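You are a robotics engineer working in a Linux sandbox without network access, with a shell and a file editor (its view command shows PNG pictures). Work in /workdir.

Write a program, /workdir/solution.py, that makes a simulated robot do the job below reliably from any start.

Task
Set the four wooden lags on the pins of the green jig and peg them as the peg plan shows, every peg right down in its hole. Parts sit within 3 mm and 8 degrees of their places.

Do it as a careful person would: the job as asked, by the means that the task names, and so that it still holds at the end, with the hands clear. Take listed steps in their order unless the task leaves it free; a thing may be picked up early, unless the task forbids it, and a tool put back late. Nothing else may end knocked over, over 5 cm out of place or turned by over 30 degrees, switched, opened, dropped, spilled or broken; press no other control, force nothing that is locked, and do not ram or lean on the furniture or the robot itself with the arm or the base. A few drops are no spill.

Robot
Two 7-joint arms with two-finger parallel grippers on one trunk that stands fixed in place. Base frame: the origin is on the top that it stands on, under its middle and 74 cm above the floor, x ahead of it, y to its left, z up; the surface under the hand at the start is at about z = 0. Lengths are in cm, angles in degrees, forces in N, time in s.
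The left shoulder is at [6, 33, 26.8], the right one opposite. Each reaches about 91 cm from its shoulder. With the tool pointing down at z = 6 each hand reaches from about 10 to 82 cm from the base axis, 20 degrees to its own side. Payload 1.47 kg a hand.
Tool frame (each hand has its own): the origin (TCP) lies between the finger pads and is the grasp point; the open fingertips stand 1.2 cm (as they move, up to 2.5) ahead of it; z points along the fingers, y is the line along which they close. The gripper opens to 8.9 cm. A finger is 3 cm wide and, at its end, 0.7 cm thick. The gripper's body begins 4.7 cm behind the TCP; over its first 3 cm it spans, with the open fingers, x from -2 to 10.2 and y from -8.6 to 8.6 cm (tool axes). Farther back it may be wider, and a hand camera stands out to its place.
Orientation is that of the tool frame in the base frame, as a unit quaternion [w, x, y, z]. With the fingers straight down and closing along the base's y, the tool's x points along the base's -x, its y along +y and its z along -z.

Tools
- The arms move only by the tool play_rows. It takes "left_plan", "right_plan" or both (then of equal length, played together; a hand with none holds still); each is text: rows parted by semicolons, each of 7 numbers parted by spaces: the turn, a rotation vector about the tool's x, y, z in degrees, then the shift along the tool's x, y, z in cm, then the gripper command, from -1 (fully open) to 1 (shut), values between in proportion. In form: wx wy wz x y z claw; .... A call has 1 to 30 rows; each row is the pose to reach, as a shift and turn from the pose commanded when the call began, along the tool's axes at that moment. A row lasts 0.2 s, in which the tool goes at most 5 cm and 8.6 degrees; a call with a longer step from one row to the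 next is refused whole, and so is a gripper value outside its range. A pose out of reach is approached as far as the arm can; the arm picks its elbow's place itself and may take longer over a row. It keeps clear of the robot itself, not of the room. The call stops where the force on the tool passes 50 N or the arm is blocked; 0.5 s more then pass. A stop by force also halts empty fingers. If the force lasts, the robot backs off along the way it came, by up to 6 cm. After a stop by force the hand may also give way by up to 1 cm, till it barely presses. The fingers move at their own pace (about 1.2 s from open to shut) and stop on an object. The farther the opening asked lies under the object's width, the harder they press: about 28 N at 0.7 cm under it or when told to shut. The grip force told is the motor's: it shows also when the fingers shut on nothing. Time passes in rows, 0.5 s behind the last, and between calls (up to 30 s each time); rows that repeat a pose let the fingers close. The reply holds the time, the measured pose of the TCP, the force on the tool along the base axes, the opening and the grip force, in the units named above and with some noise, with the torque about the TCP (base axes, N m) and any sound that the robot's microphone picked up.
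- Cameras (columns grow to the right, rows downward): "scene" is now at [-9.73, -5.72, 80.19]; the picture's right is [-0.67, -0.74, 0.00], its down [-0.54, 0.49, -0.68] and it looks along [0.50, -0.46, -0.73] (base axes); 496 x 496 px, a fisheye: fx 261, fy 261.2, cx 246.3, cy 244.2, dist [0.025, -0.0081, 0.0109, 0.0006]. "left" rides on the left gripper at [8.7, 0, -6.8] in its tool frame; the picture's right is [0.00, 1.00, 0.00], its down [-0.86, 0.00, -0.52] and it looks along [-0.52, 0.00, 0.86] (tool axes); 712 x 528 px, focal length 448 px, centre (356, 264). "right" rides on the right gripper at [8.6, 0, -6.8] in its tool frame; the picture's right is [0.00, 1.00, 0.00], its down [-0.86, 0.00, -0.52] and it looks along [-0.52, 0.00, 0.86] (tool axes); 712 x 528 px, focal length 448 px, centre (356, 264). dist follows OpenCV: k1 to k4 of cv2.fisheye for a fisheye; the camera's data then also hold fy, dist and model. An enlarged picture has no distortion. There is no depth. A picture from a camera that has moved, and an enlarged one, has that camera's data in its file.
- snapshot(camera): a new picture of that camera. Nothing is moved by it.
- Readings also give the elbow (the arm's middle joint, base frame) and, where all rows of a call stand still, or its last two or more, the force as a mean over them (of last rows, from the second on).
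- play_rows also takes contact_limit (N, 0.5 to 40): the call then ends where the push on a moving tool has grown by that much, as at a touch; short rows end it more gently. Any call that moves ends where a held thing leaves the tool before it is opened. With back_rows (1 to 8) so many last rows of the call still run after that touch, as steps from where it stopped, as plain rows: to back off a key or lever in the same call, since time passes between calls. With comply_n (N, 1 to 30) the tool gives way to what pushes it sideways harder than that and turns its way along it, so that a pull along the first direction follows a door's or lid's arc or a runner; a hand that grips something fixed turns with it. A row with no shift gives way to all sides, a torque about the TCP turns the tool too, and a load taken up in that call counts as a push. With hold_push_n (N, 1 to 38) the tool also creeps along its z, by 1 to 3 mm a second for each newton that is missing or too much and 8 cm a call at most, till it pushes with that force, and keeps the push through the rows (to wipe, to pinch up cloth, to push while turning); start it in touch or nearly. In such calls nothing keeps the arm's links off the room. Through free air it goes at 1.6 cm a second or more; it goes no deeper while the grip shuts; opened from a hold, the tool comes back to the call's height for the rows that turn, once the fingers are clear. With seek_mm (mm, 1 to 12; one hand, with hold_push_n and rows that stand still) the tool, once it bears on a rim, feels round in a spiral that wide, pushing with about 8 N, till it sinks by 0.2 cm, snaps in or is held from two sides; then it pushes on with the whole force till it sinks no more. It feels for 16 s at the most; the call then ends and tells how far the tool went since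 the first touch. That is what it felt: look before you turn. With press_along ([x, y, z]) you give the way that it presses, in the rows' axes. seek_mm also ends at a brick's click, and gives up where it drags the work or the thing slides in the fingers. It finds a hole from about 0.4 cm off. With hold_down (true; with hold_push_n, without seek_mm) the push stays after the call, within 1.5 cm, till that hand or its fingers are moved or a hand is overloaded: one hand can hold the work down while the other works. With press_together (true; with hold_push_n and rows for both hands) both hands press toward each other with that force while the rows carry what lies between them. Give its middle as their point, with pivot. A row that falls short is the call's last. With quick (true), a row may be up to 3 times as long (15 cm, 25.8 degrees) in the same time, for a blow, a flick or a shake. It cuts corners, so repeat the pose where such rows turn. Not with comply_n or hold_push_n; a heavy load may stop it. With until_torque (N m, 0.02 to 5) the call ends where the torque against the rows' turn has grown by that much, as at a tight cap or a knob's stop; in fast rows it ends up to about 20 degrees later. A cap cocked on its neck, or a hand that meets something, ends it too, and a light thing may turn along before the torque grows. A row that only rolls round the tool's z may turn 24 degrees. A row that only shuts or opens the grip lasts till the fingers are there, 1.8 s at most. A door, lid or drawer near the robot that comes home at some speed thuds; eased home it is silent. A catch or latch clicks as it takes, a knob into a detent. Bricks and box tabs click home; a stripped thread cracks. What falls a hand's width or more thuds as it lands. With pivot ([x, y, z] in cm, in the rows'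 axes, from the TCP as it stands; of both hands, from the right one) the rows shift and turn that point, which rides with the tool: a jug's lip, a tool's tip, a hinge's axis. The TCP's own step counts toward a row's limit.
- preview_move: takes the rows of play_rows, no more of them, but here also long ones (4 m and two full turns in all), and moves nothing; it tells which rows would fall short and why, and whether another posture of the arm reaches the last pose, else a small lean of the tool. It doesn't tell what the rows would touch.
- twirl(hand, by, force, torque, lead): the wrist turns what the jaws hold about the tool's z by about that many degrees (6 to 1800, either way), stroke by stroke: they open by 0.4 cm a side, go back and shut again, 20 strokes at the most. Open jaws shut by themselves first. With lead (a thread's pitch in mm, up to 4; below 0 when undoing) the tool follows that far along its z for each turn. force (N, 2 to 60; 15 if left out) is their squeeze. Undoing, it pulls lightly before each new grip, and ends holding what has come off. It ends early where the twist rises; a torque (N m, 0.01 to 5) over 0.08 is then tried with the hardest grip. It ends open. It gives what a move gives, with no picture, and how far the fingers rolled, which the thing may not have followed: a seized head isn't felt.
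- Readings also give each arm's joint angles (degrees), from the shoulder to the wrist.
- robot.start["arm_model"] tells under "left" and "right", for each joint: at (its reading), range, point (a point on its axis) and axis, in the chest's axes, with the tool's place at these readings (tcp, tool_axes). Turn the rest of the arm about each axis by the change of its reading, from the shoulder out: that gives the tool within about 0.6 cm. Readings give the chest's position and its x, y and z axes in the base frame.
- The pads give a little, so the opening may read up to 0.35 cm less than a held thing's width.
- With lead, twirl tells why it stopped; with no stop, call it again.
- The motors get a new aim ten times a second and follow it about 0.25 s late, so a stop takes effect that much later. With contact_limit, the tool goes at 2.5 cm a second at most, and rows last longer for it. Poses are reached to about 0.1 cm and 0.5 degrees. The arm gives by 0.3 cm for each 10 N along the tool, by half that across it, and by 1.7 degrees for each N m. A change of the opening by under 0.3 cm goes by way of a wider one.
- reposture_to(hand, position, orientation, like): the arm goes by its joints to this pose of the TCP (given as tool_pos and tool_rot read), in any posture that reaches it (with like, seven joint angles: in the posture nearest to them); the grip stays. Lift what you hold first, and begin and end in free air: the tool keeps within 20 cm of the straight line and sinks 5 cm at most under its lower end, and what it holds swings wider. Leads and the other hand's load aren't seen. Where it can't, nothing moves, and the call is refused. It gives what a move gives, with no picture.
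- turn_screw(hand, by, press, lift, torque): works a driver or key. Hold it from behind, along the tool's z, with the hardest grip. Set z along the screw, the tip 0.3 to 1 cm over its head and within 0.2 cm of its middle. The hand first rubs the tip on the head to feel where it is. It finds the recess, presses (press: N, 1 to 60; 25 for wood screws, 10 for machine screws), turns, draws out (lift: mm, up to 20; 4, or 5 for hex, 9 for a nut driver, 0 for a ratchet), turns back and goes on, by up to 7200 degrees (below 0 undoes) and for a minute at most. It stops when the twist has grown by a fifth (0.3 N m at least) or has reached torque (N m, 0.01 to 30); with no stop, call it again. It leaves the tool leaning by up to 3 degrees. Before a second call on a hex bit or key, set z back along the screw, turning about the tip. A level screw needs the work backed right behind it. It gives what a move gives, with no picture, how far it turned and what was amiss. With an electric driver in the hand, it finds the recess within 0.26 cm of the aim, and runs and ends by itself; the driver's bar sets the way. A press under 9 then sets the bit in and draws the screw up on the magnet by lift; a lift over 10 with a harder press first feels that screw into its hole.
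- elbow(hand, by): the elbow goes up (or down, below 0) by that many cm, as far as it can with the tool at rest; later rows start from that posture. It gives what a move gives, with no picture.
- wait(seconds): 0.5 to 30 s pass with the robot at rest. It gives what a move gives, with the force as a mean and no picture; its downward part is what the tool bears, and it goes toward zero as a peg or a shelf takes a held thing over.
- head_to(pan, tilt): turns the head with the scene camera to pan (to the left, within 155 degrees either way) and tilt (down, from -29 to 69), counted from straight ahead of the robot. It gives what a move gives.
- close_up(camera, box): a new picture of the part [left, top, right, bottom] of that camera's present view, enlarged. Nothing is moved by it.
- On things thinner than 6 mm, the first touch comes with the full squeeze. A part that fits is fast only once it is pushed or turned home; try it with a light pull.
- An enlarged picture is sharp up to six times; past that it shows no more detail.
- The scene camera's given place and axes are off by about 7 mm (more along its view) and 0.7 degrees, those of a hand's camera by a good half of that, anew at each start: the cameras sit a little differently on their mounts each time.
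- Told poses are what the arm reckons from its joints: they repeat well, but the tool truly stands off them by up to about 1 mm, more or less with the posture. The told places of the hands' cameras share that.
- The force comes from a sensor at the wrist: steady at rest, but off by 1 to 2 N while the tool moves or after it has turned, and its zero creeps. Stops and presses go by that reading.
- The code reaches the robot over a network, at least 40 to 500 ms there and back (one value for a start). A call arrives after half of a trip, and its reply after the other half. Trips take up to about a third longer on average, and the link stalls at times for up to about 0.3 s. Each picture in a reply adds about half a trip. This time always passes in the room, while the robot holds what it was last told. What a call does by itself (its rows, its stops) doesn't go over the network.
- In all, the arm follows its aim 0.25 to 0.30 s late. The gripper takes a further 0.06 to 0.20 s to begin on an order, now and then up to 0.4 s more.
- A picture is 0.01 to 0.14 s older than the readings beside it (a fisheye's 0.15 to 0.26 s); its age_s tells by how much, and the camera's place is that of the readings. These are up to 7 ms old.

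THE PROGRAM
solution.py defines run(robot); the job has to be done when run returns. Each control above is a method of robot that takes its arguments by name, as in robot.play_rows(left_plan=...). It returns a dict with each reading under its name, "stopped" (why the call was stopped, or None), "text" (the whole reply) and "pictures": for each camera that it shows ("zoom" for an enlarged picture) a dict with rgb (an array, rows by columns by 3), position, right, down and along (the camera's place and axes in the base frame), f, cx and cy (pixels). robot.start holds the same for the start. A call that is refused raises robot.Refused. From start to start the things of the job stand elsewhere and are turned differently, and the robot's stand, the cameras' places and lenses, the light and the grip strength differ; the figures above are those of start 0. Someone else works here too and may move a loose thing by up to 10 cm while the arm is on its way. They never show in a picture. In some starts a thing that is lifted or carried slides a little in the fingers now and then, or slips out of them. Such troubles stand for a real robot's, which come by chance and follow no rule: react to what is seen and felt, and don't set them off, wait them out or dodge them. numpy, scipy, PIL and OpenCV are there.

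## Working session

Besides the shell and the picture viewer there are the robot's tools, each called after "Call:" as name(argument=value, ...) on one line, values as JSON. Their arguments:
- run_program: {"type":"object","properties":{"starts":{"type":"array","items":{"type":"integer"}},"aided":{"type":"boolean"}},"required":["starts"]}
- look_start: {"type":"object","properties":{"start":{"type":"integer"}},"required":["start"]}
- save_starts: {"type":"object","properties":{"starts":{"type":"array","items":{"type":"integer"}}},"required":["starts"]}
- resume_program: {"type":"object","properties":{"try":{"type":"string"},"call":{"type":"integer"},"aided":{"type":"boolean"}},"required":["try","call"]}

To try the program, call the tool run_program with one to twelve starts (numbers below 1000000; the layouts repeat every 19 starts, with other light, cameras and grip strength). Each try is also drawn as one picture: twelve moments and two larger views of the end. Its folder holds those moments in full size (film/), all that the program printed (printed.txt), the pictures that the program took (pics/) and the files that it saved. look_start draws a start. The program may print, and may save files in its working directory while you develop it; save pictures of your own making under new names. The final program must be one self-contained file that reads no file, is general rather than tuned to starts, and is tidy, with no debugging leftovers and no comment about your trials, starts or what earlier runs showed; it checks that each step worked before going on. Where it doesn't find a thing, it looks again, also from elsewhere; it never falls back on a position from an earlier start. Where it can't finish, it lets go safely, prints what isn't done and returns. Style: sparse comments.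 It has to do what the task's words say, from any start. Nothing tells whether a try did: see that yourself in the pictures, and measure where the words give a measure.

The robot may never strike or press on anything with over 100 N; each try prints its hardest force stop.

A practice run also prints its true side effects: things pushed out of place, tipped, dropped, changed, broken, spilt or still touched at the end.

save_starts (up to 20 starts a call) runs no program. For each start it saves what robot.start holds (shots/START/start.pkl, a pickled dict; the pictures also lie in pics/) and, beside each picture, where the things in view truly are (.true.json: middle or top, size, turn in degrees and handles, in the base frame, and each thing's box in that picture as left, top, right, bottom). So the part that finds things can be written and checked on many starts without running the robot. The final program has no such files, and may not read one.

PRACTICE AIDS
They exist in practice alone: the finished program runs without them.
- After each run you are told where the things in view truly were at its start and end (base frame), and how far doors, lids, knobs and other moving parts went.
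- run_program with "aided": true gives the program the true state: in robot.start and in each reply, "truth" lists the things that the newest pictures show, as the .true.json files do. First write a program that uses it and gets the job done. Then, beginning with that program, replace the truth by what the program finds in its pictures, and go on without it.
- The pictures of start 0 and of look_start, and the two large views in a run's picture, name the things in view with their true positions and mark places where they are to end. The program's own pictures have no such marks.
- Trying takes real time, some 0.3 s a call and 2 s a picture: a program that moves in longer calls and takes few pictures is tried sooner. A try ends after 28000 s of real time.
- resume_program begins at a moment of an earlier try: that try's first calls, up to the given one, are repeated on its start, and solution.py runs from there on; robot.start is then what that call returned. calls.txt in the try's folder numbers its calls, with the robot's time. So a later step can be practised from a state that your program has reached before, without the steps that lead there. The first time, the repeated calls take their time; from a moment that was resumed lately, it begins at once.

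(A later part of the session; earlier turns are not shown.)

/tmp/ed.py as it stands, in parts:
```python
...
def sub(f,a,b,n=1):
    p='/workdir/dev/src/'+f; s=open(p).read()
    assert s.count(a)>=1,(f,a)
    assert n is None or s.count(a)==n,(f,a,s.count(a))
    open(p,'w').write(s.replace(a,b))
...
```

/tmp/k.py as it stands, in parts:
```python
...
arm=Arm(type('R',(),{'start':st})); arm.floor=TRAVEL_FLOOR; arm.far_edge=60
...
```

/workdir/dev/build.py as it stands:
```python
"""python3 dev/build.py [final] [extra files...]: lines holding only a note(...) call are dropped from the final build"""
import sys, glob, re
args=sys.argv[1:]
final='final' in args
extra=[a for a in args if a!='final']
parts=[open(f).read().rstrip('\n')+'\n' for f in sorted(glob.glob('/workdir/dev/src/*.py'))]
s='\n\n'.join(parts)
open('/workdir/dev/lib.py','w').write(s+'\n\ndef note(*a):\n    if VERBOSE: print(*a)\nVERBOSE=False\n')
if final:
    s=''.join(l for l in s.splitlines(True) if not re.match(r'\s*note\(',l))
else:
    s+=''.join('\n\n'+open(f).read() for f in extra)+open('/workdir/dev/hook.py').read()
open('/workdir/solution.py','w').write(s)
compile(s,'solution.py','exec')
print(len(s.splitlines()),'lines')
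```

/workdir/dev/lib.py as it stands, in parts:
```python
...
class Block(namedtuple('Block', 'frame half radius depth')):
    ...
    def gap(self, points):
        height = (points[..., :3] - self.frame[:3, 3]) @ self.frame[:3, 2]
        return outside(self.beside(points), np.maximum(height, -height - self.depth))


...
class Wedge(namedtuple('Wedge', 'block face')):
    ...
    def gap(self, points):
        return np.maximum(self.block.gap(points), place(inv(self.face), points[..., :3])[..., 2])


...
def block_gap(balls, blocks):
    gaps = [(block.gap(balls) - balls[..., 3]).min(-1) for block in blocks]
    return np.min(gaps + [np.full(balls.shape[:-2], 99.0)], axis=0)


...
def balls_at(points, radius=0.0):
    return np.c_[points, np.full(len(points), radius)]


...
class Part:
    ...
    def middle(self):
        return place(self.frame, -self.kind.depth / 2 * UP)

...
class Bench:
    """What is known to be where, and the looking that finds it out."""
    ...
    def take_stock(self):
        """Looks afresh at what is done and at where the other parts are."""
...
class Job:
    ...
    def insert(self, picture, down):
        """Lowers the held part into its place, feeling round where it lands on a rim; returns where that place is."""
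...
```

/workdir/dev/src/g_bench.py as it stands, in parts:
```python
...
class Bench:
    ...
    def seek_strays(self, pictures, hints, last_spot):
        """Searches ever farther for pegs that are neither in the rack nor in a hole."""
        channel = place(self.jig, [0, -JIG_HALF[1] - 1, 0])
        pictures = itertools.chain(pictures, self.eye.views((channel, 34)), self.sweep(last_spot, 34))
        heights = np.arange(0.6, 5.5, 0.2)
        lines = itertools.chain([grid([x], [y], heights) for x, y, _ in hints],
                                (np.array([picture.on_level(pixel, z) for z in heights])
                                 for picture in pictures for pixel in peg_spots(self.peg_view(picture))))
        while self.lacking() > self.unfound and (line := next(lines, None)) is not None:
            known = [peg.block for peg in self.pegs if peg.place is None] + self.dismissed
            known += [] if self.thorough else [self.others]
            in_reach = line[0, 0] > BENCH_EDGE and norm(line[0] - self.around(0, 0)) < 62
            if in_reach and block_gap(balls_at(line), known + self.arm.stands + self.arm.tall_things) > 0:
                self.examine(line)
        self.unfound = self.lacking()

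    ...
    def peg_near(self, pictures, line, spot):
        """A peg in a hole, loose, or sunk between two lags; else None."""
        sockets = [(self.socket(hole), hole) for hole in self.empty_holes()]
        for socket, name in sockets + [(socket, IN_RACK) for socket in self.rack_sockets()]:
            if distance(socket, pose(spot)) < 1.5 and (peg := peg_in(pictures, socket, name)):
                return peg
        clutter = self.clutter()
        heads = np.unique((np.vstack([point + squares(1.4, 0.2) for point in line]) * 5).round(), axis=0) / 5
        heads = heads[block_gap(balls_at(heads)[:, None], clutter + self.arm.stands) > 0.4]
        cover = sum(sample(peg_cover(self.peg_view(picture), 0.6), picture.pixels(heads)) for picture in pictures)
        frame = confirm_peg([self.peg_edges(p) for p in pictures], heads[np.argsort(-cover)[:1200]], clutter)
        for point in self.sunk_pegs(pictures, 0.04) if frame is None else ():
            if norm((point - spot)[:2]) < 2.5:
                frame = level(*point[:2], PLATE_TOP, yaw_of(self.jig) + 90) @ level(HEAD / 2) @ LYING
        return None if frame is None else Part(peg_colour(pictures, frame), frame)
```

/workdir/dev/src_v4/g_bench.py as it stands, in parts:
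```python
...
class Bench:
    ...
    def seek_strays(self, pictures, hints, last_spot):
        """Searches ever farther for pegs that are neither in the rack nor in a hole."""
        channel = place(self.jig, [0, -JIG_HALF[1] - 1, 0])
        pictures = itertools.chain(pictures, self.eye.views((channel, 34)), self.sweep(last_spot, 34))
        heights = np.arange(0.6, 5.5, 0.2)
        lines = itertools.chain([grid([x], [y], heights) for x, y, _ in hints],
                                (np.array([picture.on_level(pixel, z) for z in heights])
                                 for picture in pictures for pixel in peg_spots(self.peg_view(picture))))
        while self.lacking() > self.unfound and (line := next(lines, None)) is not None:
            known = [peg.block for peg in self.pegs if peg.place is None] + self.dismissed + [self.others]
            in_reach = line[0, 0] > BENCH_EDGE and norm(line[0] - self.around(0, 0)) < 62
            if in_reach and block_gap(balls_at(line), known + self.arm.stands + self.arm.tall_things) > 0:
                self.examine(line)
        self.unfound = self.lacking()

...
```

```bash
cd /workdir; grep -h -E "pressed|SETBACK" runs/023_start*/notes.txt | cut -c1-150; cat dev/p_ch2.py | head -50; cat dev/t_mg.py | head -30
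```

```text
[209s c126 p39] pressed [ 0.01  0.04 -0.25] [-0.3, -0.1, 0.0]
[308s c184 p57] pressed [-0.03 -0.04 -0.31] [-0.2, 0.4, 0.8]
[409s c242 p75] pressed [ 0.01 -0.04 -0.29] [-0.2, 0.1, 0.6]
[507s c299 p93] pressed [-0.02 -0.05 -0.22] [-0.2, -0.5, 0.2]
[555s c328 p102] SETBACK the fingers did not close on the black peg
[664s c389 p124] pressed [ 0.02  0.   -0.28] [0.2, 0.1, 0.5]
[808s c470 p153] pressed [ 0.02 -0.   -0.22] [-0.3, 0.2, 0.5]
[198s c122 p39] pressed [ 0.04  0.   -0.16] [0.0, -0.1, 0.7]
[400s c244 p79] SETBACK the fingers met something on their way down
[444s c266 p87] pressed [-0.01 -0.02 -0.19] [-0.4, 0.1, 1.1]
[447s c268 p87] SETBACK the part slipped out of the fingers
[495s c290 p95] pressed [ 0.04 -0.02 -0.27] [-0.2, -0.7, 0.2]
[609s c355 p116] pressed [ 0.07 -0.01 -0.15] [-0.6, -0.6, -0.2]
[612s c357 p116] SETBACK the part slipped out of the fingers
[661s c379 p124] pressed [-0.   -0.   -0.06] [0.2, 0.3, 0.6]
[664s c381 p124] SETBACK the part slipped out of the fingers
[751s c421 p138] pressed [-0.02  0.03 -0.25] [0.2, 0.2, 0.3]
[850s c480 p156] pressed [ 0.03 -0.05 -0.3 ] [-0.2, -0.2, 0.5]
[942s c537 p174] pressed [ 0.01 -0.03 -0.24] [0.0, -0.3, 0.9]
[1078s c615 p201] pressed [ 0.    0.05 -0.09] [-0.2, -0.4, 0.1]
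[1182s c675 p219] pressed [-0.02  0.04 -0.24] [0.2, 0.4, 0.6]
# dev only: drops one peg after another over the channel and fetches it back at once
_put, _CH, _chores = Job.put, {}, Job.chores


def _work(self):
    arm, bench = self.arm, self.bench
    rng = np.random.default_rng(int(arm.robot.start['pictures']['right']['rgb'].sum()))
    bench.take_stock()
    while not bench.all_seated:
        try:
            move = self.next_move()
            self.take(move.up, move.grip)
            if not self.put(move.down): bench.take_stock()
        except Setback as e:
            note('SETBACK', e); self.recover(); bench.take_stock()
    attempts = 0
    for trial in range(8):
        if attempts >= 12: break
        try:
            move = self.next_move()
            self.take(move.up, move.grip)
            spot = place(bench.jig, [rng.uniform(-7, 6), rng.uniform(-14.8, -13), 5])
            downs = self.roomy([Part(self.held.kind, pose(spot + 3 * UP))], self.grip, 2, [])
            d = cheapest(self.reachable(downs, self.grip, 2))
            self.hover(d.frame @ self.grip.hold, d.joints)
            tilt = twist([0, 0, 0, *rng.choice([-1, 1], 2) * rng.uniform(5, 9, 2), 0])
            T = pose(spot + 0.6 * UP) @ tilt @ pose(axes=d.frame[:3, :3]) @ self.grip.hold
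            arm.glide(T)
            note('INJECT', spot)
            arm.load = arm.load[:0]
            arm.claw = 1 - 2 * (arm.opening + 1.2) / FULL_OPENING
            arm.glide(pose([*rng.normal(0, 0.8, 2), 1.5]) @ T, step=0.5)
            arm.rise()
        except Setback as e:
            note('SETBACK', e); self.recover()
        self.failures = []
        for attempt in range(7):
            bench.take_stock()
            strays = [p for p in bench.pegs if p.place is None]
            if not strays or strays[0].middle[1] > bench.jig[1, 3] + 14: break
            peg = strays[0]
            move = self.plan(peg, self.rack_holes(peg), NO_MOVE)
            if move is NO_MOVE: move = self.plan(peg, self.clearings(peg), NO_MOVE)
            if move is NO_MOVE:
                note('NO MOVE'); return
            note('MOVE', move.up.part.kind.name, move.up.part.middle, '->', move.down.part.place, move.down.part.middle, 'cost', move.cost, 'grip', move.grip.cost, move.grip.hold[:3, 3])
            attempts += 1
            try:
                self.take(move.up, move.grip); self.put(move.down)
            except Setback as e:
import os; os.environ['OMP_NUM_THREADS']=os.environ['OPENBLAS_NUM_THREADS']='1'
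import sys,re; sys.path.insert(0,'/workdir/dev')
from L import *
from multiprocessing import Pool
def one(d):
    N=open(d+'/notes.txt').read().splitlines(); out=[]
    cal=[l for l in N if '] calibrated' in l]
    m=re.search(r'calibrated \S+ \[\s*(\S+)\s+(\S+?)\s*\] (\S+)',cal[-1]); jig=level(float(m[1]),float(m[2]),0,float(m[3]))
    R=None
    for i,l in enumerate(N):
        m=re.search(r' p(\d+)\] MOVE \w+ peg \[(.*?)\] .* grip (\S+) \[',l)
        if not m or float(m[3])<9: continue
        if R is None:
            R=load_run(d); b=Bench(R.arm,R.eye); b.jig=jig
            pr=int(re.search(r' p(\d+)\]',[x for x in N if '] rack ' in x][0])[1]); rp=[R.P[pr-1],R.P[pr]]
            b.rack=fit(rp,RACK,level(21,jig[1,3]-21.5),reach=0.9).frame
            top = place(b.rack, squares(5, 0.5) + RACK_TOP * UP)
            b.grey = np.median(np.vstack([sample(hues(picture), picture.pixels(top)) for picture in rp]), axis=0)
        mid=np.array(m[2].split(),float)
        src=[x for x in N[:i] if '] peg ' in x and norm(np.array(re.search(r'\d \[(.*?)\]',x)[1].split(),float)-mid)<0.5]
        if not src: continue
        pp=int(re.search(r' p(\d+)\]',src[-1])[1]); ps=[R.P[k] for k in (pp-2,pp-1,pp)]
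        peg=b.peg_near(ps,grid([mid[0]],[mid[1]],np.arange(0.6,2.6,0.2)),mid)
        if peg is None: continue
        g=[x for x in N[i+1:i+4] if 'gripped' in x]
        if not g: continue
        c=int(re.search(r' c(\d+) ',g[0])[1]); o=R.log[c-2]['out']; R.arm.reading=o; tool=R.arm.measured()
        ok=not any('SETBACK' in x for x in N[i+1:i+4])
        out.append(dict(run=d[14:],c=c,cost=float(m[3]),tool=tool,frame=peg.frame,jig=jig,rack=b.rack,open=o['right_opening'],got=R.log[c-1]['out']['right_opening'],ok=ok))
    return out
```

```bash
cd /workdir; cat > dev/p_thorough.py <<'E'
# dev only: a thorough search for a peg that doesn't exist
_lacking = Bench.lacking
Bench.lacking = lambda self: _lacking(self) + 1


def _work(self):
    self.bench.thorough = True
    self.bench.take_stock()
    print('strays', [(p.kind.name, p.middle.round(1).tolist()) for p in self.bench.pegs if p.place is None])


Job.work = _work
E
python3 dev/build.py dev/p_thorough.py
```

```text
1954 lines
```

Call:
run_program(starts=[2,5,7,12,126], aided=true)

```text
start 2: the program ran to its end; ended at 556 s after 219 calls; force stops 0; side effects: none; picture: runs/024_start2/film.png
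truly, at the start (base frame, cm): dobby lag middle [8.0, -5.2, 0.7], turned -94.0 degrees; black peg middle [13.0, -45.5, 2.2], turned -90.0 degrees; black peg middle [13.0, -49.5, 2.2], turned -90.0 degrees; black peg middle [13.0, -53.5, 2.2], turned -90.0 degrees; red peg middle [29.0, -49.5, 2.2], turned -90.0 degrees; dobby lag middle [18.1, -0.2, 0.7], turned -95.0 degrees; black peg middle [17.0, -45.5, 2.2], turned -90.0 degrees; black peg middle [17.0, -49.5, 2.2], turned -90.0 degrees; black peg middle [17.0, -53.5, 2.2], turned -90.0 degrees; dobby lag middle [23.9, -2.4, 0.7], turned -89.0 degrees; black peg middle [21.0, -45.5, 2.2], turned -90.0 degrees; black peg middle [21.0, -49.5, 2.2], turned -90.0 degrees; black peg middle [21.0, -53.5, 2.2], turned -90.0 degrees; dobby lag middle [29.5, 2.5, 0.7], turned -89.0 degrees; black peg middle [25.0, -45.5, 2.2], turned -90.0 degrees; black peg middle [25.0, -49.5, 2.2], turned -90.0 degrees
truly, at the end (base frame, cm): dobby lag middle [8.0, -5.2, 0.7], turned -94.0 degrees; dobby lag middle [18.1, -0.2, 0.7], turned -95.0 degrees; dobby lag middle [23.9, -2.4, 0.7], turned -89.0 degrees; dobby lag middle [29.5, 2.5, 0.7], turned -89.0 degrees; peg plan middle [49.1, -23.1, 13.3], turned -95.0 degrees
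truly, parts that move: mailer right front ear turns from 90 (shut) to 0 (open) degrees: -0 at the start, -0 to -0 on the way, -0 at the end; mailer right side turns from 90 (shut) to 0 (open) degrees: 0 at the start, 0 to 0 on the way, 0 at the end; mailer inner wall turns from 90 (shut) to 0 (open) degrees: 0 at the start, 0 to 0 on the way, 0 at the end; mailer wall top turns from 90 (shut) to 0 (open) degrees: -0 at the start, -0 to -0 on the way, -0 at the end; mailer right back ear turns from 90 (shut) to 0 (open) degrees: 0 at the start, 0 to 0 on the way, 0 at the end; mailer front wall turns from 90 (shut) to 0 (open) degrees: -0 at the start, -0 to -0 on the way, -0 at the end
strays [('red peg', [22.5, -63.1, 1.6]), ('black peg', [11.3, -65.6, 0.6]), ('black peg', [12.6, -65.6, 0.8]), ('red peg', [20.2, -63.2, 0.9])]
Not done: lag 1, lag 2, lag 3, lag 4, hole 1 of lag 1, hole 2 of lag 1, hole 5 of lag 1, hole 7 of lag 1, hole 2 of lag 2, hole 3 of lag 2, hole 6 of lag 2, hole 3 of lag 3, hole 4 of lag 3, hole 5 of lag 3, hole 1 of lag 4, hole 4 of lag 4, hole 6 of lag 4.

start 5: the program ran to its end; ended at 472 s after 217 calls; force stops 0; side effects: none; picture: runs/024_start5/film.png
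truly, at the start (base frame, cm): dobby lag middle [8.1, -14.2, 0.7], turned -83.0 degrees; black peg middle [13.0, -55.5, 2.2], turned -90.0 degrees; black peg middle [13.0, -59.5, 2.2], turned -90.0 degrees; black peg middle [13.0, -63.5, 2.2], turned -90.0 degrees; red peg middle [29.0, -59.5, 2.2], turned -90.0 degrees; dobby lag middle [17.3, -10.3, 0.7], turned -90.0 degrees; black peg middle [17.0, -55.5, 2.2], turned -90.0 degrees; black peg middle [17.0, -59.5, 2.2], turned -90.0 degrees; black peg middle [17.0, -63.5, 2.2], turned -90.0 degrees; dobby lag middle [23.2, -11.2, 0.7], turned -90.0 degrees; black peg middle [21.0, -55.5, 2.2], turned -90.0 degrees; black peg middle [21.0, -59.5, 2.2], turned -90.0 degrees; black peg middle [21.0, -63.5, 2.2], turned -90.0 degrees; dobby lag middle [34.4, -10.2, 0.7], turned -96.0 degrees; black peg middle [25.0, -55.5, 2.2], turned -90.0 degrees; black peg middle [25.0, -59.5, 2.2], turned -90.0 degrees
truly, at the end (base frame, cm): dobby lag middle [8.1, -14.2, 0.7], turned -83.0 degrees; dobby lag middle [17.3, -10.3, 0.7], turned -90.0 degrees; dobby lag middle [23.2, -11.2, 0.7], turned -90.0 degrees; dobby lag middle [34.4, -10.2, 0.7], turned -96.0 degrees
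truly, parts that move: mailer right side turns from 90 (shut) to 0 (open) degrees: 0 at the start, 0 to 0 on the way, 0 at the end; mailer right back ear turns from 90 (shut) to 0 (open) degrees: 0 at the start, 0 to 0 on the way, 0 at the end; mailer right front ear turns from 90 (shut) to 0 (open) degrees: -0 at the start, -0 to -0 on the way, -0 at the end; mailer right lid wing turns from 90 (shut) to 0 (open) degrees: 0 at the start, 0 to 0 on the way, 0 at the end; mailer back wall turns from 90 (shut) to 0 (open) degrees: -0 at the start, -0 to -0 on the way, -0 at the end
strays [('red peg', [22.6, -73.1, 1.2])]
Not done: lag 1, lag 2, lag 3, lag 4, hole 1 of lag 1, hole 2 of lag 1, hole 5 of lag 1, hole 7 of lag 1, hole 2 of lag 2, hole 3 of lag 2, hole 6 of lag 2, hole 3 of lag 3, hole 4 of lag 3, hole 5 of lag 3, hole 1 of lag 4, hole 4 of lag 4, hole 6 of lag 4.

start 7: the program ran to its end; ended at 394 s after 171 calls; force stops 0; side effects: none; picture: runs/024_start7/film.png
truly, at the start (base frame, cm): dobby lag middle [11.5, -12.2, 0.7], turned -83.0 degrees; black peg middle [13.0, -60.5, 2.2], turned -90.0 degrees; black peg middle [13.0, -64.5, 2.2], turned -90.0 degrees; black peg middle [8.8, -55.7, 1.7], turned 33.0 degrees; red peg middle [29.0, -64.5, 2.2], turned -90.0 degrees; dobby lag middle [18.4, -12.5, 0.7], turned -86.0 degrees; black peg middle [17.0, -60.5, 2.2], turned -90.0 degrees; black peg middle [17.0, -64.5, 2.2], turned -90.0 degrees; black peg middle [17.0, -68.5, 2.2], turned -90.0 degrees; dobby lag middle [25.6, -17.7, 0.7], turned -91.0 degrees; black peg middle [21.0, -60.5, 2.2], turned -90.0 degrees; black peg middle [21.0, -64.5, 2.2], turned -90.0 degrees; black peg middle [21.0, -68.5, 2.2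], turned -90.0 degrees; dobby lag middle [35.6, -13.3, 0.7], turned -117.0 degrees; black peg middle [25.0, -60.5, 2.2], turned -90.0 degrees; black peg middle [25.0, -64.5, 2.2], turned -90.0 degrees
truly, at the end (base frame, cm): dobby lag middle [11.5, -12.2, 0.7], turned -83.0 degrees; dobby lag middle [18.4, -12.5, 0.7], turned -86.0 degrees; dobby lag middle [25.6, -17.7, 0.7], turned -91.0 degrees; dobby lag middle [35.6, -13.3, 0.7], turned -117.0 degrees
truly, parts that move: mailer right side turns from 90 (shut) to 0 (open) degrees: 0 at the start, 0 to 0 on the way, 0 at the end; mailer right back ear turns from 90 (shut) to 0 (open) degrees: 0 at the start, 0 to 0 on the way, 0 at the end; mailer inner wall turns from 90 (shut) to 0 (open) degrees: 0 at the start, 0 to 0 on the way, 0 at the end; mailer right lid wing turns from 90 (shut) to 0 (open) degrees: 0 at the start, 0 to 0 on the way, 0 at the end; mailer back wall turns from 90 (shut) to 0 (open) degrees: -0 at the start, -0 to -0 on the way, -0 at the end; mailer right front ear turns from 90 (shut) to 0 (open) degrees: -0 at the start, -0 to -0 on the way, -0 at the end; mailer lid turns from 90 (shut) to 0 (open) degrees: -0 at the start, -0 to -0 on the way, -0 at the end
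strays [('red peg', [22.3, -77.9, 1.0]), ('black peg', [8.8, -55.7, 1.6]), ('black peg', [11.3, -80.6, 0.6]), ('black peg', [12.6, -80.6, 0.7])]
Not done: lag 1, lag 2, lag 3, lag 4, hole 1 of lag 1, hole 2 of lag 1, hole 5 of lag 1, hole 7 of lag 1, hole 2 of lag 2, hole 3 of lag 2, hole 6 of lag 2, hole 3 of lag 3, hole 4 of lag 3, hole 5 of lag 3, hole 1 of lag 4, hole 4 of lag 4, hole 6 of lag 4.

start 12: the program ran to its end; ended at 548 s after 248 calls; force stops 0; side effects: none; picture: runs/024_start12/film.png
truly, at the start (base frame, cm): dobby lag middle [10.0, -13.8, 0.7], turned -108.0 degrees; black peg middle [13.0, -60.5, 2.2], turned -90.0 degrees; black peg middle [13.0, -64.5, 2.2], turned -90.0 degrees; black peg middle [13.0, -68.5, 2.2], turned -90.0 degrees; red peg middle [29.0, -64.5, 2.2], turned -90.0 degrees; dobby lag middle [18.9, -18.0, 0.7], turned -92.0 degrees; black peg middle [17.0, -60.5, 2.2], turned -90.0 degrees; black peg middle [17.0, -64.5, 2.2], turned -90.0 degrees; black peg middle [17.0, -68.5, 2.2], turned -90.0 degrees; dobby lag middle [24.0, -16.5, 0.7], turned -90.0 degrees; black peg middle [21.0, -60.5, 2.2], turned -90.0 degrees; black peg middle [21.0, -64.5, 2.2], turned -90.0 degrees; black peg middle [21.0, -68.5, 2.2], turned -90.0 degrees; dobby lag middle [29.8, -11.9, 0.7], turned -91.0 degrees; black peg middle [25.0, -60.5, 2.2], turned -90.0 degrees; black peg middle [25.0, -64.5, 2.2], turned -90.0 degrees
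truly, at the end (base frame, cm): dobby lag middle [10.0, -13.8, 0.7], turned -108.0 degrees; dobby lag middle [18.9, -18.0, 0.7], turned -92.0 degrees; dobby lag middle [24.0, -16.5, 0.7], turned -90.0 degrees; dobby lag middle [29.8, -11.9, 0.7], turned -91.0 degrees; peg plan middle [48.7, -41.5, 13.3], turned -82.0 degrees
truly, parts that move: mailer right front ear turns from 90 (shut) to 0 (open) degrees: -0 at the start, -0 to -0 on the way, -0 at the end; mailer right side turns from 90 (shut) to 0 (open) degrees: 0 at the start, 0 to 0 on the way, 0 at the end; mailer wall top turns from 90 (shut) to 0 (open) degrees: -0 at the start, -0 to -0 on the way, -0 at the end; mailer inner wall turns from 90 (shut) to 0 (open) degrees: 0 at the start, 0 to 0 on the way, 0 at the end; mailer front wall turns from 90 (shut) to 0 (open) degrees: -0 at the start, -0 to -0 on the way, -0 at the end; mailer back wall turns from 90 (shut) to 0 (open) degrees: -0 at the start, -0 to -0 on the way, -0 at the end
strays [('black peg', [11.6, -78.5, 0.6]), ('black peg', [11.3, -80.8, 1.5]), ('black peg', [12.8, -80.8, 0.6])]
Not done: lag 1, lag 2, lag 3, lag 4, hole 1 of lag 1, hole 2 of lag 1, hole 5 of lag 1, hole 7 of lag 1, hole 2 of lag 2, hole 3 of lag 2, hole 6 of lag 2, hole 3 of lag 3, hole 4 of lag 3, hole 5 of lag 3, hole 1 of lag 4, hole 4 of lag 4, hole 6 of lag 4.

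start 126: the program ran to its end; ended at 440 s after 185 calls; force stops 0; side effects: none; picture: runs/024_start126/film.png
truly, at the start (base frame, cm): dobby lag middle [10.0, -13.8, 0.7], turned -108.0 degrees; black peg middle [13.0, -60.5, 2.2], turned -90.0 degrees; black peg middle [13.0, -64.5, 2.2], turned -90.0 degrees; black peg middle [13.0, -68.5, 2.2], turned -90.0 degrees; red peg middle [29.0, -64.5, 2.2], turned -90.0 degrees; dobby lag middle [18.9, -18.0, 0.7], turned -92.0 degrees; black peg middle [17.0, -60.5, 2.2], turned -90.0 degrees; black peg middle [17.0, -64.5, 2.2], turned -90.0 degrees; black peg middle [17.0, -68.5, 2.2], turned -90.0 degrees; dobby lag middle [24.0, -16.5, 0.7], turned -90.0 degrees; black peg middle [21.0, -60.5, 2.2], turned -90.0 degrees; black peg middle [21.0, -64.5, 2.2], turned -90.0 degrees; black peg middle [21.0, -68.5, 2.2], turned -90.0 degrees; dobby lag middle [29.8, -12.0, 0.7], turned -92.0 degrees; black peg middle [25.0, -60.5, 2.2], turned -90.0 degrees; black peg middle [25.0, -64.5, 2.2], turned -90.0 degrees
truly, at the end (base frame, cm): dobby lag middle [10.0, -13.8, 0.7], turned -108.0 degrees; dobby lag middle [18.9, -18.0, 0.7], turned -92.0 degrees; dobby lag middle [24.0, -16.5, 0.7], turned -90.0 degrees; dobby lag middle [29.8, -12.0, 0.7], turned -92.0 degrees; peg plan middle [48.6, -41.5, 13.3], turned -82.0 degrees
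truly, parts that move: mailer right front ear turns from 90 (shut) to 0 (open) degrees: -0 at the start, -0 to -0 on the way, -0 at the end; mailer right side turns from 90 (shut) to 0 (open) degrees: 0 at the start, 0 to 0 on the way, 0 at the end; mailer wall top turns from 90 (shut) to 0 (open) degrees: -0 at the start, -0 to -0 on the way, -0 at the end; mailer inner wall turns from 90 (shut) to 0 (open) degrees: 0 at the start, 0 to 0 on the way, 0 at the end; mailer front wall turns from 90 (shut) to 0 (open) degrees: -0 at the start, -0 to -0 on the way, -0 at the end; mailer back wall turns from 90 (shut) to 0 (open) degrees: -0 at the start, -0 to -0 on the way, -0 at the end
strays [('red peg', [20.9, -78.4, 1.6]), ('red peg', [22.7, -77.8, 0.8]), ('black peg', [12.0, -76.3, 1.6]), ('black peg', [11.2, -76.8, 3.4]), ('black peg', [11.3, -80.6, 0.7])]
Not done: lag 1, lag 2, lag 3, lag 4, hole 1 of lag 1, hole 2 of lag 1, hole 5 of lag 1, hole 7 of lag 1, hole 2 of lag 2, hole 3 of lag 2, hole 6 of lag 2, hole 3 of lag 3, hole 4 of lag 3, hole 5 of lag 3, hole 1 of lag 4, hole 4 of lag 4, hole 6 of lag 4.
```

```bash
cd /workdir; grep -n "class Footprints" -A14 dev/src/a_geo.py; cat > /tmp/e.py <<'E'
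import sys; sys.path.insert(0,'/workdir/dev')
from ed import *
f='g_bench.py'
sub(f,"""            known = [peg.block for peg in self.pegs if peg.place is None] + self.dismissed
            known += [] if self.thorough else [self.others]
""","""            known = [peg.block for peg in self.pegs if peg.place is None] + self.dismissed + [self.others]
""")
E
cat dev/ed.py; python3 /tmp/e.py; grep -h -E "examine|\] peg " runs/024_start2/notes.txt | cut -c1-140 | head -60
```

```text
172:class Footprints(namedtuple('Footprints', 'tree top')):
173-    """Things of unknown shape, given by points of the bench that they cover."""
174-
175-    def gap(self, points):
176-        return outside(self.tree.query(points[..., :2], distance_upper_bound=6)[0] - 0.4, points[..., 2] - self.top)
177-
178-
179-def ball_gap(a, b):
180-    """Least gap between two sets of balls, given as rows of x, y, z and radius."""
181-    a, b = a[..., :, None, :], b[..., None, :, :]
182-    return (norm(a[..., :3] - b[..., :3], axis=-1) - a[..., 3] - b[..., 3]).min((-1, -2))
183-
184-
185-def block_gap(balls, blocks):
186-    gaps = [(block.gap(balls) - balls[..., 3]).min(-1) for block in blocks]
import re
def sub(f,a,b,n=1):
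    p='/workdir/dev/src/'+f; s=open(p).read()
    assert s.count(a)>=1,(f,a)
    assert n is None or s.count(a)==n,(f,a,s.count(a))
    open(p,'w').write(s.replace(a,b))
def between(f,a,z,b):
    p='/workdir/dev/src/'+f; s=open(p).read()
    assert s.count(a)==1,(f,a,s.count(a))
    i=s.index(a); j=s.index(z,i) if z else len(s)
    open(p,'w').write(s[:i]+b+s[j:])
[38s c19 p9] examine [ 22.3  -63.06   0.6 ]
[50s c26 p12] peg 0.15 0.08 0.98727274 0.08 [ 22.51 -63.13   1.67] 20.84
[50s c26 p12] examine [ 11.48 -62.47   0.6 ]
[67s c33 p15] peg 0.13 0.06 0.829819 0.05 [ 11.84 -61.16   1.95] 163.33
[67s c33 p15] examine [ 11.86 -66.18   0.6 ]
[86s c41 p18] peg 0.17 0.08 0.99112684 0.08 [ 11.3  -65.59   0.84] 83.47
[86s c41 p18] examine [ 22.71 -41.15   0.6 ]
[106s c48 p21] peg 0.08 0.02 0.52022845 0.01 [ 23.59 -41.15   1.26] 104.09
[106s c48 p21] examine [ 26.42 -42.87   0.6 ]
[122s c55 p24] peg 0.10 0.03 0.45179233 0.01 [ 24.19 -41.08   0.83] 89.21
[122s c55 p24] examine [ 29.92 -41.02   0.6 ]
[136s c61 p27] peg 0.10 0.06 0.30356896 0.02 [ 29.97 -41.14   0.78] 78.95
[136s c61 p27] examine [ 20.96 -61.09   0.6 ]
[155s c68 p30] peg 0.07 0.05 0.89843607 0.04 [ 21.46 -59.96   0.92] 141.97
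[155s c68 p30] examine [ 24.76 -62.59   0.6 ]
[175s c76 p33] peg 0.12 0.03 0.49692652 0.02 [ 24.95 -61.56   1.5 ] 10.78
[175s c76 p33] examine [ 20.91 -65.88   0.6 ]
[194s c83 p36] peg 0.09 0.05 0.96218425 0.05 [ 20.45 -63.22   1.48] 27.05
[194s c83 p36] examine [ 21.15 -64.35   0.6 ]
[208s c89 p39] peg 0.14 0.06 0.91252285 0.06 [ 21.3  -63.5    1.81] 11.88
[208s c89 p39] examine [ 12.8  -66.09   0.6 ]
[225s c96 p42] peg 0.14 0.07 0.9899412 0.07 [ 12.6  -65.57   1.19] 81.69
[225s c96 p42] examine [ 20.47 -41.26   0.6 ]
[244s c103 p45] peg 0.08 0.03 0.33264878 0.01 [ 19.35 -41.04   0.97] 93.82
[244s c103 p45] examine [ 21.14 -42.76   0.6 ]
[260s c110 p48] peg 0.07 0.02 0.16894329 0.00 [ 19.96 -42.77   1.1 ] 54.13
[267s c112 p49] examine [ 22.8  -60.14   0.6 ]
[277s c118 p52] peg 0.12 0.05 0.86066866 0.05 [ 23.94 -60.42   1.07] 135.85
[285s c120 p53] examine [ 22.01 -66.2    0.6 ]
[298s c126 p56] peg 0.08 0.04 0.9998792 0.04 [ 22.34 -65.27   0.19] 68.09
[298s c126 p56] examine [ 19.03 -63.02   0.6 ]
[314s c132 p59] peg 0.10 0.05 0.9886255 0.05 [ 20.6  -63.74   1.59] 147.13
[324s c135 p60] examine [ 24.37 -66.     0.6 ]
[337s c143 p63] peg 0.07 0.07 0.9712251 0.06 [ 23.68 -66.43   0.57] 54.47
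[337s c143 p63] examine [ 19.26 -65.57   0.6 ]
[354s c149 p66] peg 0.10 0.07 0.9965729 0.07 [ 20.25 -63.19   0.85] 24.72
[364s c152 p67] examine [ 12.54 -61.35   0.6 ]
[380s c160 p70] peg 0.13 0.06 0.97262686 0.05 [ 12.09 -61.15   2.03] 168.29
[380s c160 p70] examine [ 17.82 -41.22   0.6 ]
[397s c166 p73] peg 0.09 0.01 0.60709506 0.01 [ 19.79 -41.14   0.87] 83.88
[404s c168 p74] examine [ 24.28 -61.56   0.6 ]
[417s c176 p77] peg 0.07 0.05 0.9336899 0.05 [ 23.51 -61.58   0.73] 104.98
[427s c179 p78] examine [ 12.16 -63.97   2.  ]
[438s c185 p81] peg 0.10 0.04 0.93873024 0.04 [ 12.56 -62.87   0.98] 36.93
[455s c192 p84] examine [ 53.5  -46.41   0.6 ]
[455s c192 p84] examine [ 64.51 -18.4    0.6 ]
[477s c199 p87] examine [ 0.05 -0.29  0.6 ]
[477s c199 p87] examine [3.13 0.11 0.6 ]
[506s c207 p90] peg 0.10 0.04 0.57611036 0.02 [ 4.48 -0.47  1.83] 143.33
[514s c209 p91] examine [ 0.62 -1.86  0.6 ]
[514s c209 p91] examine [4.61 0.35 0.6 ]
[537s c217 p94] peg 0.09 0.04 0.3970846 0.02 [3.63 2.45 0.42] 99.14
[537s c217 p94] examine [-2.53 -4.45  0.6 ]
```

```bash
cd /workdir; cat > /tmp/e.py <<'E'
import sys; sys.path.insert(0,'/workdir/dev')
from ed import *
f='g_bench.py'
sub(f,"""        heads = heads[block_gap(balls_at(heads)[:, None], clutter + self.arm.stands) > 0.4]
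""","""        heads = heads[block_gap(balls_at(heads)[:, None], clutter + self.arm.stands) > 0.4]
        heads = heads[self.others.gap(heads) > 0]
""")
E
python3 /tmp/e.py; python3 dev/build.py dev/p_thorough.py
```

```text
1954 lines
```

Call:
run_program(starts=[2,7,12,126], aided=true)

```text
start 2: the program ran to its end; ended at 266 s after 127 calls; force stops 0; side effects: none; picture: runs/025_start2/film.png
truly, at the start (base frame, cm): dobby lag middle [8.0, -5.2, 0.7], turned -94.0 degrees; black peg middle [13.0, -45.5, 2.2], turned -90.0 degrees; black peg middle [13.0, -49.5, 2.2], turned -90.0 degrees; black peg middle [13.0, -53.5, 2.2], turned -90.0 degrees; red peg middle [29.0, -49.5, 2.2], turned -90.0 degrees; dobby lag middle [18.1, -0.2, 0.7], turned -95.0 degrees; black peg middle [17.0, -45.5, 2.2], turned -90.0 degrees; black peg middle [17.0, -49.5, 2.2], turned -90.0 degrees; black peg middle [17.0, -53.5, 2.2], turned -90.0 degrees; dobby lag middle [23.9, -2.4, 0.7], turned -89.0 degrees; black peg middle [21.0, -45.5, 2.2], turned -90.0 degrees; black peg middle [21.0, -49.5, 2.2], turned -90.0 degrees; black peg middle [21.0, -53.5, 2.2], turned -90.0 degrees; dobby lag middle [29.5, 2.5, 0.7], turned -89.0 degrees; black peg middle [25.0, -45.5, 2.2], turned -90.0 degrees; black peg middle [25.0, -49.5, 2.2], turned -90.0 degrees
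truly, at the end (base frame, cm): dobby lag middle [8.0, -5.2, 0.7], turned -94.0 degrees; dobby lag middle [18.1, -0.2, 0.7], turned -95.0 degrees; dobby lag middle [23.9, -2.4, 0.7], turned -89.0 degrees; dobby lag middle [29.5, 2.5, 0.7], turned -89.0 degrees; peg plan middle [49.1, -23.1, 13.3], turned -95.0 degrees
strays []
Not done: lag 1, lag 2, lag 3, lag 4, hole 1 of lag 1, hole 2 of lag 1, hole 5 of lag 1, hole 7 of lag 1, hole 2 of lag 2, hole 3 of lag 2, hole 6 of lag 2, hole 3 of lag 3, hole 4 of lag 3, hole 5 of lag 3, hole 1 of lag 4, hole 4 of lag 4, hole 6 of lag 4.

start 7: the program ran to its end; ended at 159 s after 73 calls; force stops 0; side effects: none; picture: runs/025_start7/film.png
truly, at the start (base frame, cm): dobby lag middle [11.5, -12.2, 0.7], turned -83.0 degrees; black peg middle [13.0, -60.5, 2.2], turned -90.0 degrees; black peg middle [13.0, -64.5, 2.2], turned -90.0 degrees; black peg middle [8.8, -55.7, 1.7], turned 33.0 degrees; red peg middle [29.0, -64.5, 2.2], turned -90.0 degrees; dobby lag middle [18.4, -12.5, 0.7], turned -86.0 degrees; black peg middle [17.0, -60.5, 2.2], turned -90.0 degrees; black peg middle [17.0, -64.5, 2.2], turned -90.0 degrees; black peg middle [17.0, -68.5, 2.2], turned -90.0 degrees; dobby lag middle [25.6, -17.7, 0.7], turned -91.0 degrees; black peg middle [21.0, -60.5, 2.2], turned -90.0 degrees; black peg middle [21.0, -64.5, 2.2], turned -90.0 degrees; black peg middle [21.0, -68.5, 2.2], turned -90.0 degrees; dobby lag middle [35.6, -13.3, 0.7], turned -117.0 degrees; black peg middle [25.0, -60.5, 2.2], turned -90.0 degrees; black peg middle [25.0, -64.5, 2.2], turned -90.0 degrees
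truly, at the end (base frame, cm): dobby lag middle [11.5, -12.2, 0.7], turned -83.0 degrees; dobby lag middle [18.4, -12.5, 0.7], turned -86.0 degrees; dobby lag middle [25.6, -17.7, 0.7], turned -91.0 degrees; dobby lag middle [35.6, -13.3, 0.7], turned -117.0 degrees
truly, parts that move: mailer right side turns from 90 (shut) to 0 (open) degrees: 0 at the start, 0 to 0 on the way, 0 at the end; mailer right back ear turns from 90 (shut) to 0 (open) degrees: 0 at the start, 0 to 0 on the way, 0 at the end; mailer inner wall turns from 90 (shut) to 0 (open) degrees: 0 at the start, 0 to 0 on the way, 0 at the end; mailer right lid wing turns from 90 (shut) to 0 (open) degrees: 0 at the start, 0 to 0 on the way, 0 at the end
strays [('black peg', [8.8, -55.7, 1.6])]
Not done: lag 1, lag 2, lag 3, lag 4, hole 1 of lag 1, hole 2 of lag 1, hole 5 of lag 1, hole 7 of lag 1, hole 2 of lag 2, hole 3 of lag 2, hole 6 of lag 2, hole 3 of lag 3, hole 4 of lag 3, hole 5 of lag 3, hole 1 of lag 4, hole 4 of lag 4, hole 6 of lag 4.

start 12: the program ran to its end; ended at 213 s after 99 calls; force stops 0; side effects: none; picture: runs/025_start12/film.png
truly, at the start (base frame, cm): dobby lag middle [10.0, -13.8, 0.7], turned -108.0 degrees; black peg middle [13.0, -60.5, 2.2], turned -90.0 degrees; black peg middle [13.0, -64.5, 2.2], turned -90.0 degrees; black peg middle [13.0, -68.5, 2.2], turned -90.0 degrees; red peg middle [29.0, -64.5, 2.2], turned -90.0 degrees; dobby lag middle [18.9, -18.0, 0.7], turned -92.0 degrees; black peg middle [17.0, -60.5, 2.2], turned -90.0 degrees; black peg middle [17.0, -64.5, 2.2], turned -90.0 degrees; black peg middle [17.0, -68.5, 2.2], turned -90.0 degrees; dobby lag middle [24.0, -16.5, 0.7], turned -90.0 degrees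; black peg middle [21.0, -60.5, 2.2], turned -90.0 degrees; black peg middle [21.0, -64.5, 2.2], turned -90.0 degrees; black peg middle [21.0, -68.5, 2.2], turned -90.0 degrees; dobby lag middle [29.8, -11.9, 0.7], turned -91.0 degrees; black peg middle [25.0, -60.5, 2.2], turned -90.0 degrees; black peg middle [25.0, -64.5, 2.2], turned -90.0 degrees
truly, at the end (base frame, cm): dobby lag middle [10.0, -13.8, 0.7], turned -108.0 degrees; dobby lag middle [18.9, -18.0, 0.7], turned -92.0 degrees; dobby lag middle [24.0, -16.5, 0.7], turned -90.0 degrees; dobby lag middle [29.8, -11.9, 0.7], turned -91.0 degrees; peg plan middle [48.7, -41.5, 13.3], turned -82.0 degrees
truly, parts that move: mailer right front ear turns from 90 (shut) to 0 (open) degrees: -0 at the start, -0 to -0 on the way, -0 at the end; mailer right side turns from 90 (shut) to 0 (open) degrees: 0 at the start, 0 to 0 on the way, 0 at the end; mailer wall top turns from 90 (shut) to 0 (open) degrees: -0 at the start, -0 to -0 on the way, -0 at the end; mailer inner wall turns from 90 (shut) to 0 (open) degrees: 0 at the start, 0 to 0 on the way, 0 at the end; mailer front wall turns from 90 (shut) to 0 (open) degrees: -0 at the start, -0 to -0 on the way, -0 at the end
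strays []
Not done: lag 1, lag 2, lag 3, lag 4, hole 1 of lag 1, hole 2 of lag 1, hole 5 of lag 1, hole 7 of lag 1, hole 2 of lag 2, hole 3 of lag 2, hole 6 of lag 2, hole 3 of lag 3, hole 4 of lag 3, hole 5 of lag 3, hole 1 of lag 4, hole 4 of lag 4, hole 6 of lag 4.

start 126: the program ran to its end; ended at 165 s after 80 calls; force stops 0; side effects: none; picture: runs/025_start126/film.png
truly, at the start (base frame, cm): dobby lag middle [10.0, -13.8, 0.7], turned -108.0 degrees; black peg middle [13.0, -60.5, 2.2], turned -90.0 degrees; black peg middle [13.0, -64.5, 2.2], turned -90.0 degrees; black peg middle [13.0, -68.5, 2.2], turned -90.0 degrees; red peg middle [29.0, -64.5, 2.2], turned -90.0 degrees; dobby lag middle [18.9, -18.0, 0.7], turned -92.0 degrees; black peg middle [17.0, -60.5, 2.2], turned -90.0 degrees; black peg middle [17.0, -64.5, 2.2], turned -90.0 degrees; black peg middle [17.0, -68.5, 2.2], turned -90.0 degrees; dobby lag middle [24.0, -16.5, 0.7], turned -90.0 degrees; black peg middle [21.0, -60.5, 2.2], turned -90.0 degrees; black peg middle [21.0, -64.5, 2.2], turned -90.0 degrees; black peg middle [21.0, -68.5, 2.2], turned -90.0 degrees; dobby lag middle [29.8, -12.0, 0.7], turned -92.0 degrees; black peg middle [25.0, -60.5, 2.2], turned -90.0 degrees; black peg middle [25.0, -64.5, 2.2], turned -90.0 degrees
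truly, at the end (base frame, cm): dobby lag middle [10.0, -13.8, 0.7], turned -108.0 degrees; dobby lag middle [18.9, -18.0, 0.7], turned -92.0 degrees; dobby lag middle [24.0, -16.5, 0.7], turned -90.0 degrees; dobby lag middle [29.8, -12.0, 0.7], turned -92.0 degrees; peg plan middle [48.6, -41.5, 13.3], turned -82.0 degrees
truly, parts that move: mailer right front ear turns from 90 (shut) to 0 (open) degrees: -0 at the start, -0 to -0 on the way, -0 at the end; mailer right side turns from 90 (shut) to 0 (open) degrees: 0 at the start, 0 to 0 on the way, 0 at the end; mailer wall top turns from 90 (shut) to 0 (open) degrees: -0 at the start, -0 to -0 on the way, -0 at the end; mailer inner wall turns from 90 (shut) to 0 (open) degrees: 0 at the start, 0 to 0 on the way, 0 at the end; mailer front wall turns from 90 (shut) to 0 (open) degrees: -0 at the start, -0 to -0 on the way, -0 at the end
strays []
Not done: lag 1, lag 2, lag 3, lag 4, hole 1 of lag 1, hole 2 of lag 1, hole 5 of lag 1, hole 7 of lag 1, hole 2 of lag 2, hole 3 of lag 2, hole 6 of lag 2, hole 3 of lag 3, hole 4 of lag 3, hole 5 of lag 3, hole 1 of lag 4, hole 4 of lag 4, hole 6 of lag 4.
```

```bash
cd /workdir; cp -r dev/src dev/src_v5; python3 dev/build.py; sed -n 1,60p dev/src/a_geo.py; sed -n 12,125p dev/src/f_find.py
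```

```text
1940 lines
"""Set the four lags on the jig's pins and peg them as the plan shows.

Lengths are in cm and angles in degrees; a pose is a 4 x 4 matrix. The frame of a lag or a peg lies
in the middle of its top face, z up and, for a lag, x along it. The jig's frame lies on the bench
under its middle, x from the front row to the back, y toward its yellow stripe.
"""
import contextlib
import copy
import functools
import itertools
from collections import namedtuple
from dataclasses import dataclass

import cv2
import numpy as np
from numpy.linalg import inv, norm
from scipy import ndimage
from scipy.optimize import least_squares
from scipy.sparse.csgraph import dijkstra
from scipy.spatial import cKDTree
from scipy.spatial.transform import Rotation

LAG_HALF, LAG_HEIGHT = (10.6, 1.3), 1.4
HOLES = np.array([-9.4, -6.9, -4.6, -2.3, 0, 2.3, 4.6, 6.9, 9.4])
HOLE_RADIUS = 0.405
JIG_HALF, PLATE_TOP, PIN_TOP, SEAT_TOP = (9.9, 12.42), 1.13, 3.37, 3.0
ROWS, GAPS, PINS = np.array([-6.3, -2.1, 2.1, 6.3]), np.array([-4.2, 0, 4.2]), HOLES[[0, -1]]
RAIL_HALF, RAIL_TOP = (8.13, 0.745), 1.6
STRIPE_AT, STRIPE_HALF = 11.71, (7.82, 0.51)
RACK_HALF, RACK_TOP = (10.0, 6.0), 1.8
PEG_RADIUS, HEAD, SHANK = 0.65, 2.0, 1.3
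BENCH_EDGE, CARD_TOP = -3.0, 26.5
PANEL_HALF, PLAN_ROWS, PLAN_COLUMNS = (11.78, 16.05), np.linspace(-6.67, 8.8, 4), np.linspace(8.83, -9.67, 7)

FULL_OPENING = 8.88
TRAVEL_FLOOR = 5.6
BODY_MARGIN = 2.0
UP = np.array([0.0, 0.0, 1.0])


class Setback(Exception):
    """A step did not work; the job goes on after a fresh look."""


class NoWay(Setback):
    """The arm cannot get to a place."""


# Geometry

def turn(axis, angle):
    """Rotation matrices about a coordinate axis."""
    c, s = np.cos(np.radians(angle)), np.sin(np.radians(angle))
    i, j = (axis + 1) % 3, (axis + 2) % 3
    R = np.zeros(np.shape(angle) + (3, 3))
    R[..., axis, axis], R[..., i, i], R[..., j, j], R[..., j, i], R[..., i, j] = 1, c, c, s, -s
    return R


def pose(at=(0, 0, 0), axes=np.eye(3)):
    return np.dstack([g - r, g - b, g])


def window(size):
    return np.ones((int(size) | 1,) * 2, np.uint8)


def patches(mask, area):
    contours, _ = cv2.findContours(mask.astype(np.uint8), cv2.RETR_LIST, cv2.CHAIN_APPROX_NONE)
    return [contour[:, 0] for contour in contours if cv2.contourArea(contour) > area]


def peaks(picture, image, size, least):
    """The pixels where an image has its local maxima, the highest first."""
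    mask = (image == cv2.dilate(image, window(size))) & (image > least) & (picture.free > 0)
    return np.argwhere(mask)[np.argsort(-image[mask]), ::-1]


def rectangle(picture, contour, z):
    """The frame, length and width of the level rectangle round a patch."""
    (x, y), (a, b), angle = cv2.minAreaRect(picture.on_level(contour, z)[:, :2].astype(np.float32))
    return level(x, y, 0, angle + 90 * (a < b)), max(a, b), min(a, b)


def find_jig(pictures):
    found = []
    for picture in pictures:
        yellow, _, warm = tints(picture)
        for contour in (c for limit in (0.3, 0.37, 0.45, 0.52) for c in patches(yellow * picture.free > limit, 150)):
            stripe, length, width = rectangle(picture, contour, PLATE_TOP)
            if not (6 < length < 17.5 and 0.5 < width < 1.7):
                continue
            for end, yaw in itertools.product((1, -1), (0, 180)):
                guess = stripe @ level(end * (STRIPE_HALF[0] - length / 2), yaw=yaw) @ level(y=-STRIPE_AT)
                plate = place(guess, squares(9, 2) * [1, 1.2, 1] + PLATE_TOP * UP)
                if np.mean((sample(warm, picture.pixels(plate)) < 0.12) & picture.sees(plate)) > 0.5:
                    found.append(fit([picture], JIG, fit([picture], JIG_RIM, guess, RAISED, 1).frame, RAISED))
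    jig = best_of(found)
    return levelled(jig.frame, 0) if jig.share > 0.55 else None


def calibrate(pictures, jig):
    """Finds how the camera really sits on the hand, from views of the jig; returns the jig's fit."""
    eye = pictures[0].eye
    guesses = np.vstack([shifted(jig @ level(yaw=yaw), squares(2, 0.2)) for yaw in (-1, 0, 1)])
    frames = [fit([p], JIG, likeliest([p], JIG_RIM, guesses, 0.2).frame, FREE, 0.5).frame for p in pictures]
    for _ in range(3):
        found = [edges(picture, JIG, frame, 0.12) for picture, frame in zip(pictures, frames)]

        def errors(v):
            doubt = untwist(eye.correction @ twist(v[:6])) * [0.5, 0.5, 0.2, 0.6, 0.6, 0.9]
            return np.r_[misfit(pictures, found, jig @ level(v[6], v[7], 0, v[8]), twist(v[:6])), np.tile(doubt, 100)]

        step = solve(errors, 9)
        eye.correction, jig = eye.correction @ twist(step[:6]), jig @ level(step[6], step[7], 0, step[8])
        frames = [jig] * len(pictures)
    return fit(pictures, JIG, jig, reach=0.15)


def dottedness(picture, rack):
    """The share of a rack's holes, empty or not, where the picture is darker than beside them."""
    darkest = cv2.erode(cv2.GaussianBlur(picture.rgb[..., 1], (0, 0), 0.7), window(1.3 * picture.scale(rack)))
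    holes, beside = (sample(darkest, picture.pixels(place(rack, RACK_HOLES - np.copysign(step, RACK_HOLES))))
                     for step in ([0, 0, 0], [2, 2, 0]))
    return np.mean(holes < 0.8 * beside)


def find_rack(pictures):
    found = []
    for picture in pictures:
        _, green, warm = tints(picture)
        for warm_limit, green_limit in itertools.product((0.06, 0.11, 0.16, 0.21, 0.26), (0.025, 0.05)):
            grey = ((warm < warm_limit) & (green < green_limit)) * picture.free
            for contour in patches(cv2.morphologyEx(grey, cv2.MORPH_OPEN, window(5)), 5000):
                guess, length, width = rectangle(picture, contour, RACK_TOP)
                if abs(length - 2 * RACK_HALF[0]) < 2 and abs(width - 2 * RACK_HALF[1]) < 2:
                    rack = fit([picture], RACK, guess, reach=0.9)
                    found += [rack] if dottedness(picture, rack.frame) > 0.75 else []
    rack = best_of(found)
    return rack.frame if rack.share > 0.5 else None


def find_card(picture):
    """The pose of the plan's green panel: x up its face, y to the left."""
    yellow, green, _ = tints(picture)
    corners = np.array([(1, 1, 0), (1, -1, 0), (-1, -1, 0), (-1, 1, 0)]) * np.r_[PANEL_HALF, 0]
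    for green_limit, yellow_limit in ((0.03, 0.45), (0.0, 0.38), (0.06, 0.52)):
        mask = ((green > green_limit) | (yellow > yellow_limit)) * picture.free
        for contour in patches(cv2.morphologyEx(mask, cv2.MORPH_CLOSE, window(5)), 4000):
            hull = cv2.convexHull(contour)
            quad = cv2.approxPolyDP(hull, 0.03 * cv2.arcLength(hull, True), True)[:, 0]
            for first in range(4 * (len(quad) == 4)):
                rays = (np.roll(quad, first, 0) - picture.centre) / picture.focal
                _, spin, shift = cv2.solvePnP(corners, rays, np.eye(3), None)
                guess = picture.frame @ pose(shift.ravel(), cv2.Rodrigues(spin)[0])
                if abs(guess[2, 1]) < 0.3 and guess[2, 0] > 0.5 and 5 < guess[2, 3] < 25:
                    card = fit([picture], PLAN, guess, FREE, 1.2)
                    if card.share > 0.7:
                        return card.frame
    return None


def read_plan(picture, card):
    """The kind of peg wanted in each hole, by row from the front and column from the stripe."""
    plan = {}
    for (row, x), (column, y) in itertools.product(enumerate(PLAN_ROWS), enumerate(PLAN_COLUMNS)):
        spots = place(card, np.vstack([disc(0.75, 0, x, y), slab((1.45, 0.8), [0], x, y)]))
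        if not picture.sees(spots).all():
            return None
        colours = sample(picture.rgb, picture.pixels(spots))
        red, green, _ = np.median(colours[:-4], axis=0) / np.median(colours[-4:], axis=0)
        if green < 0.65:
            plan[row, column] = RED_PEG if red > 1.8 * green else BLACK_PEG
    return plan
```

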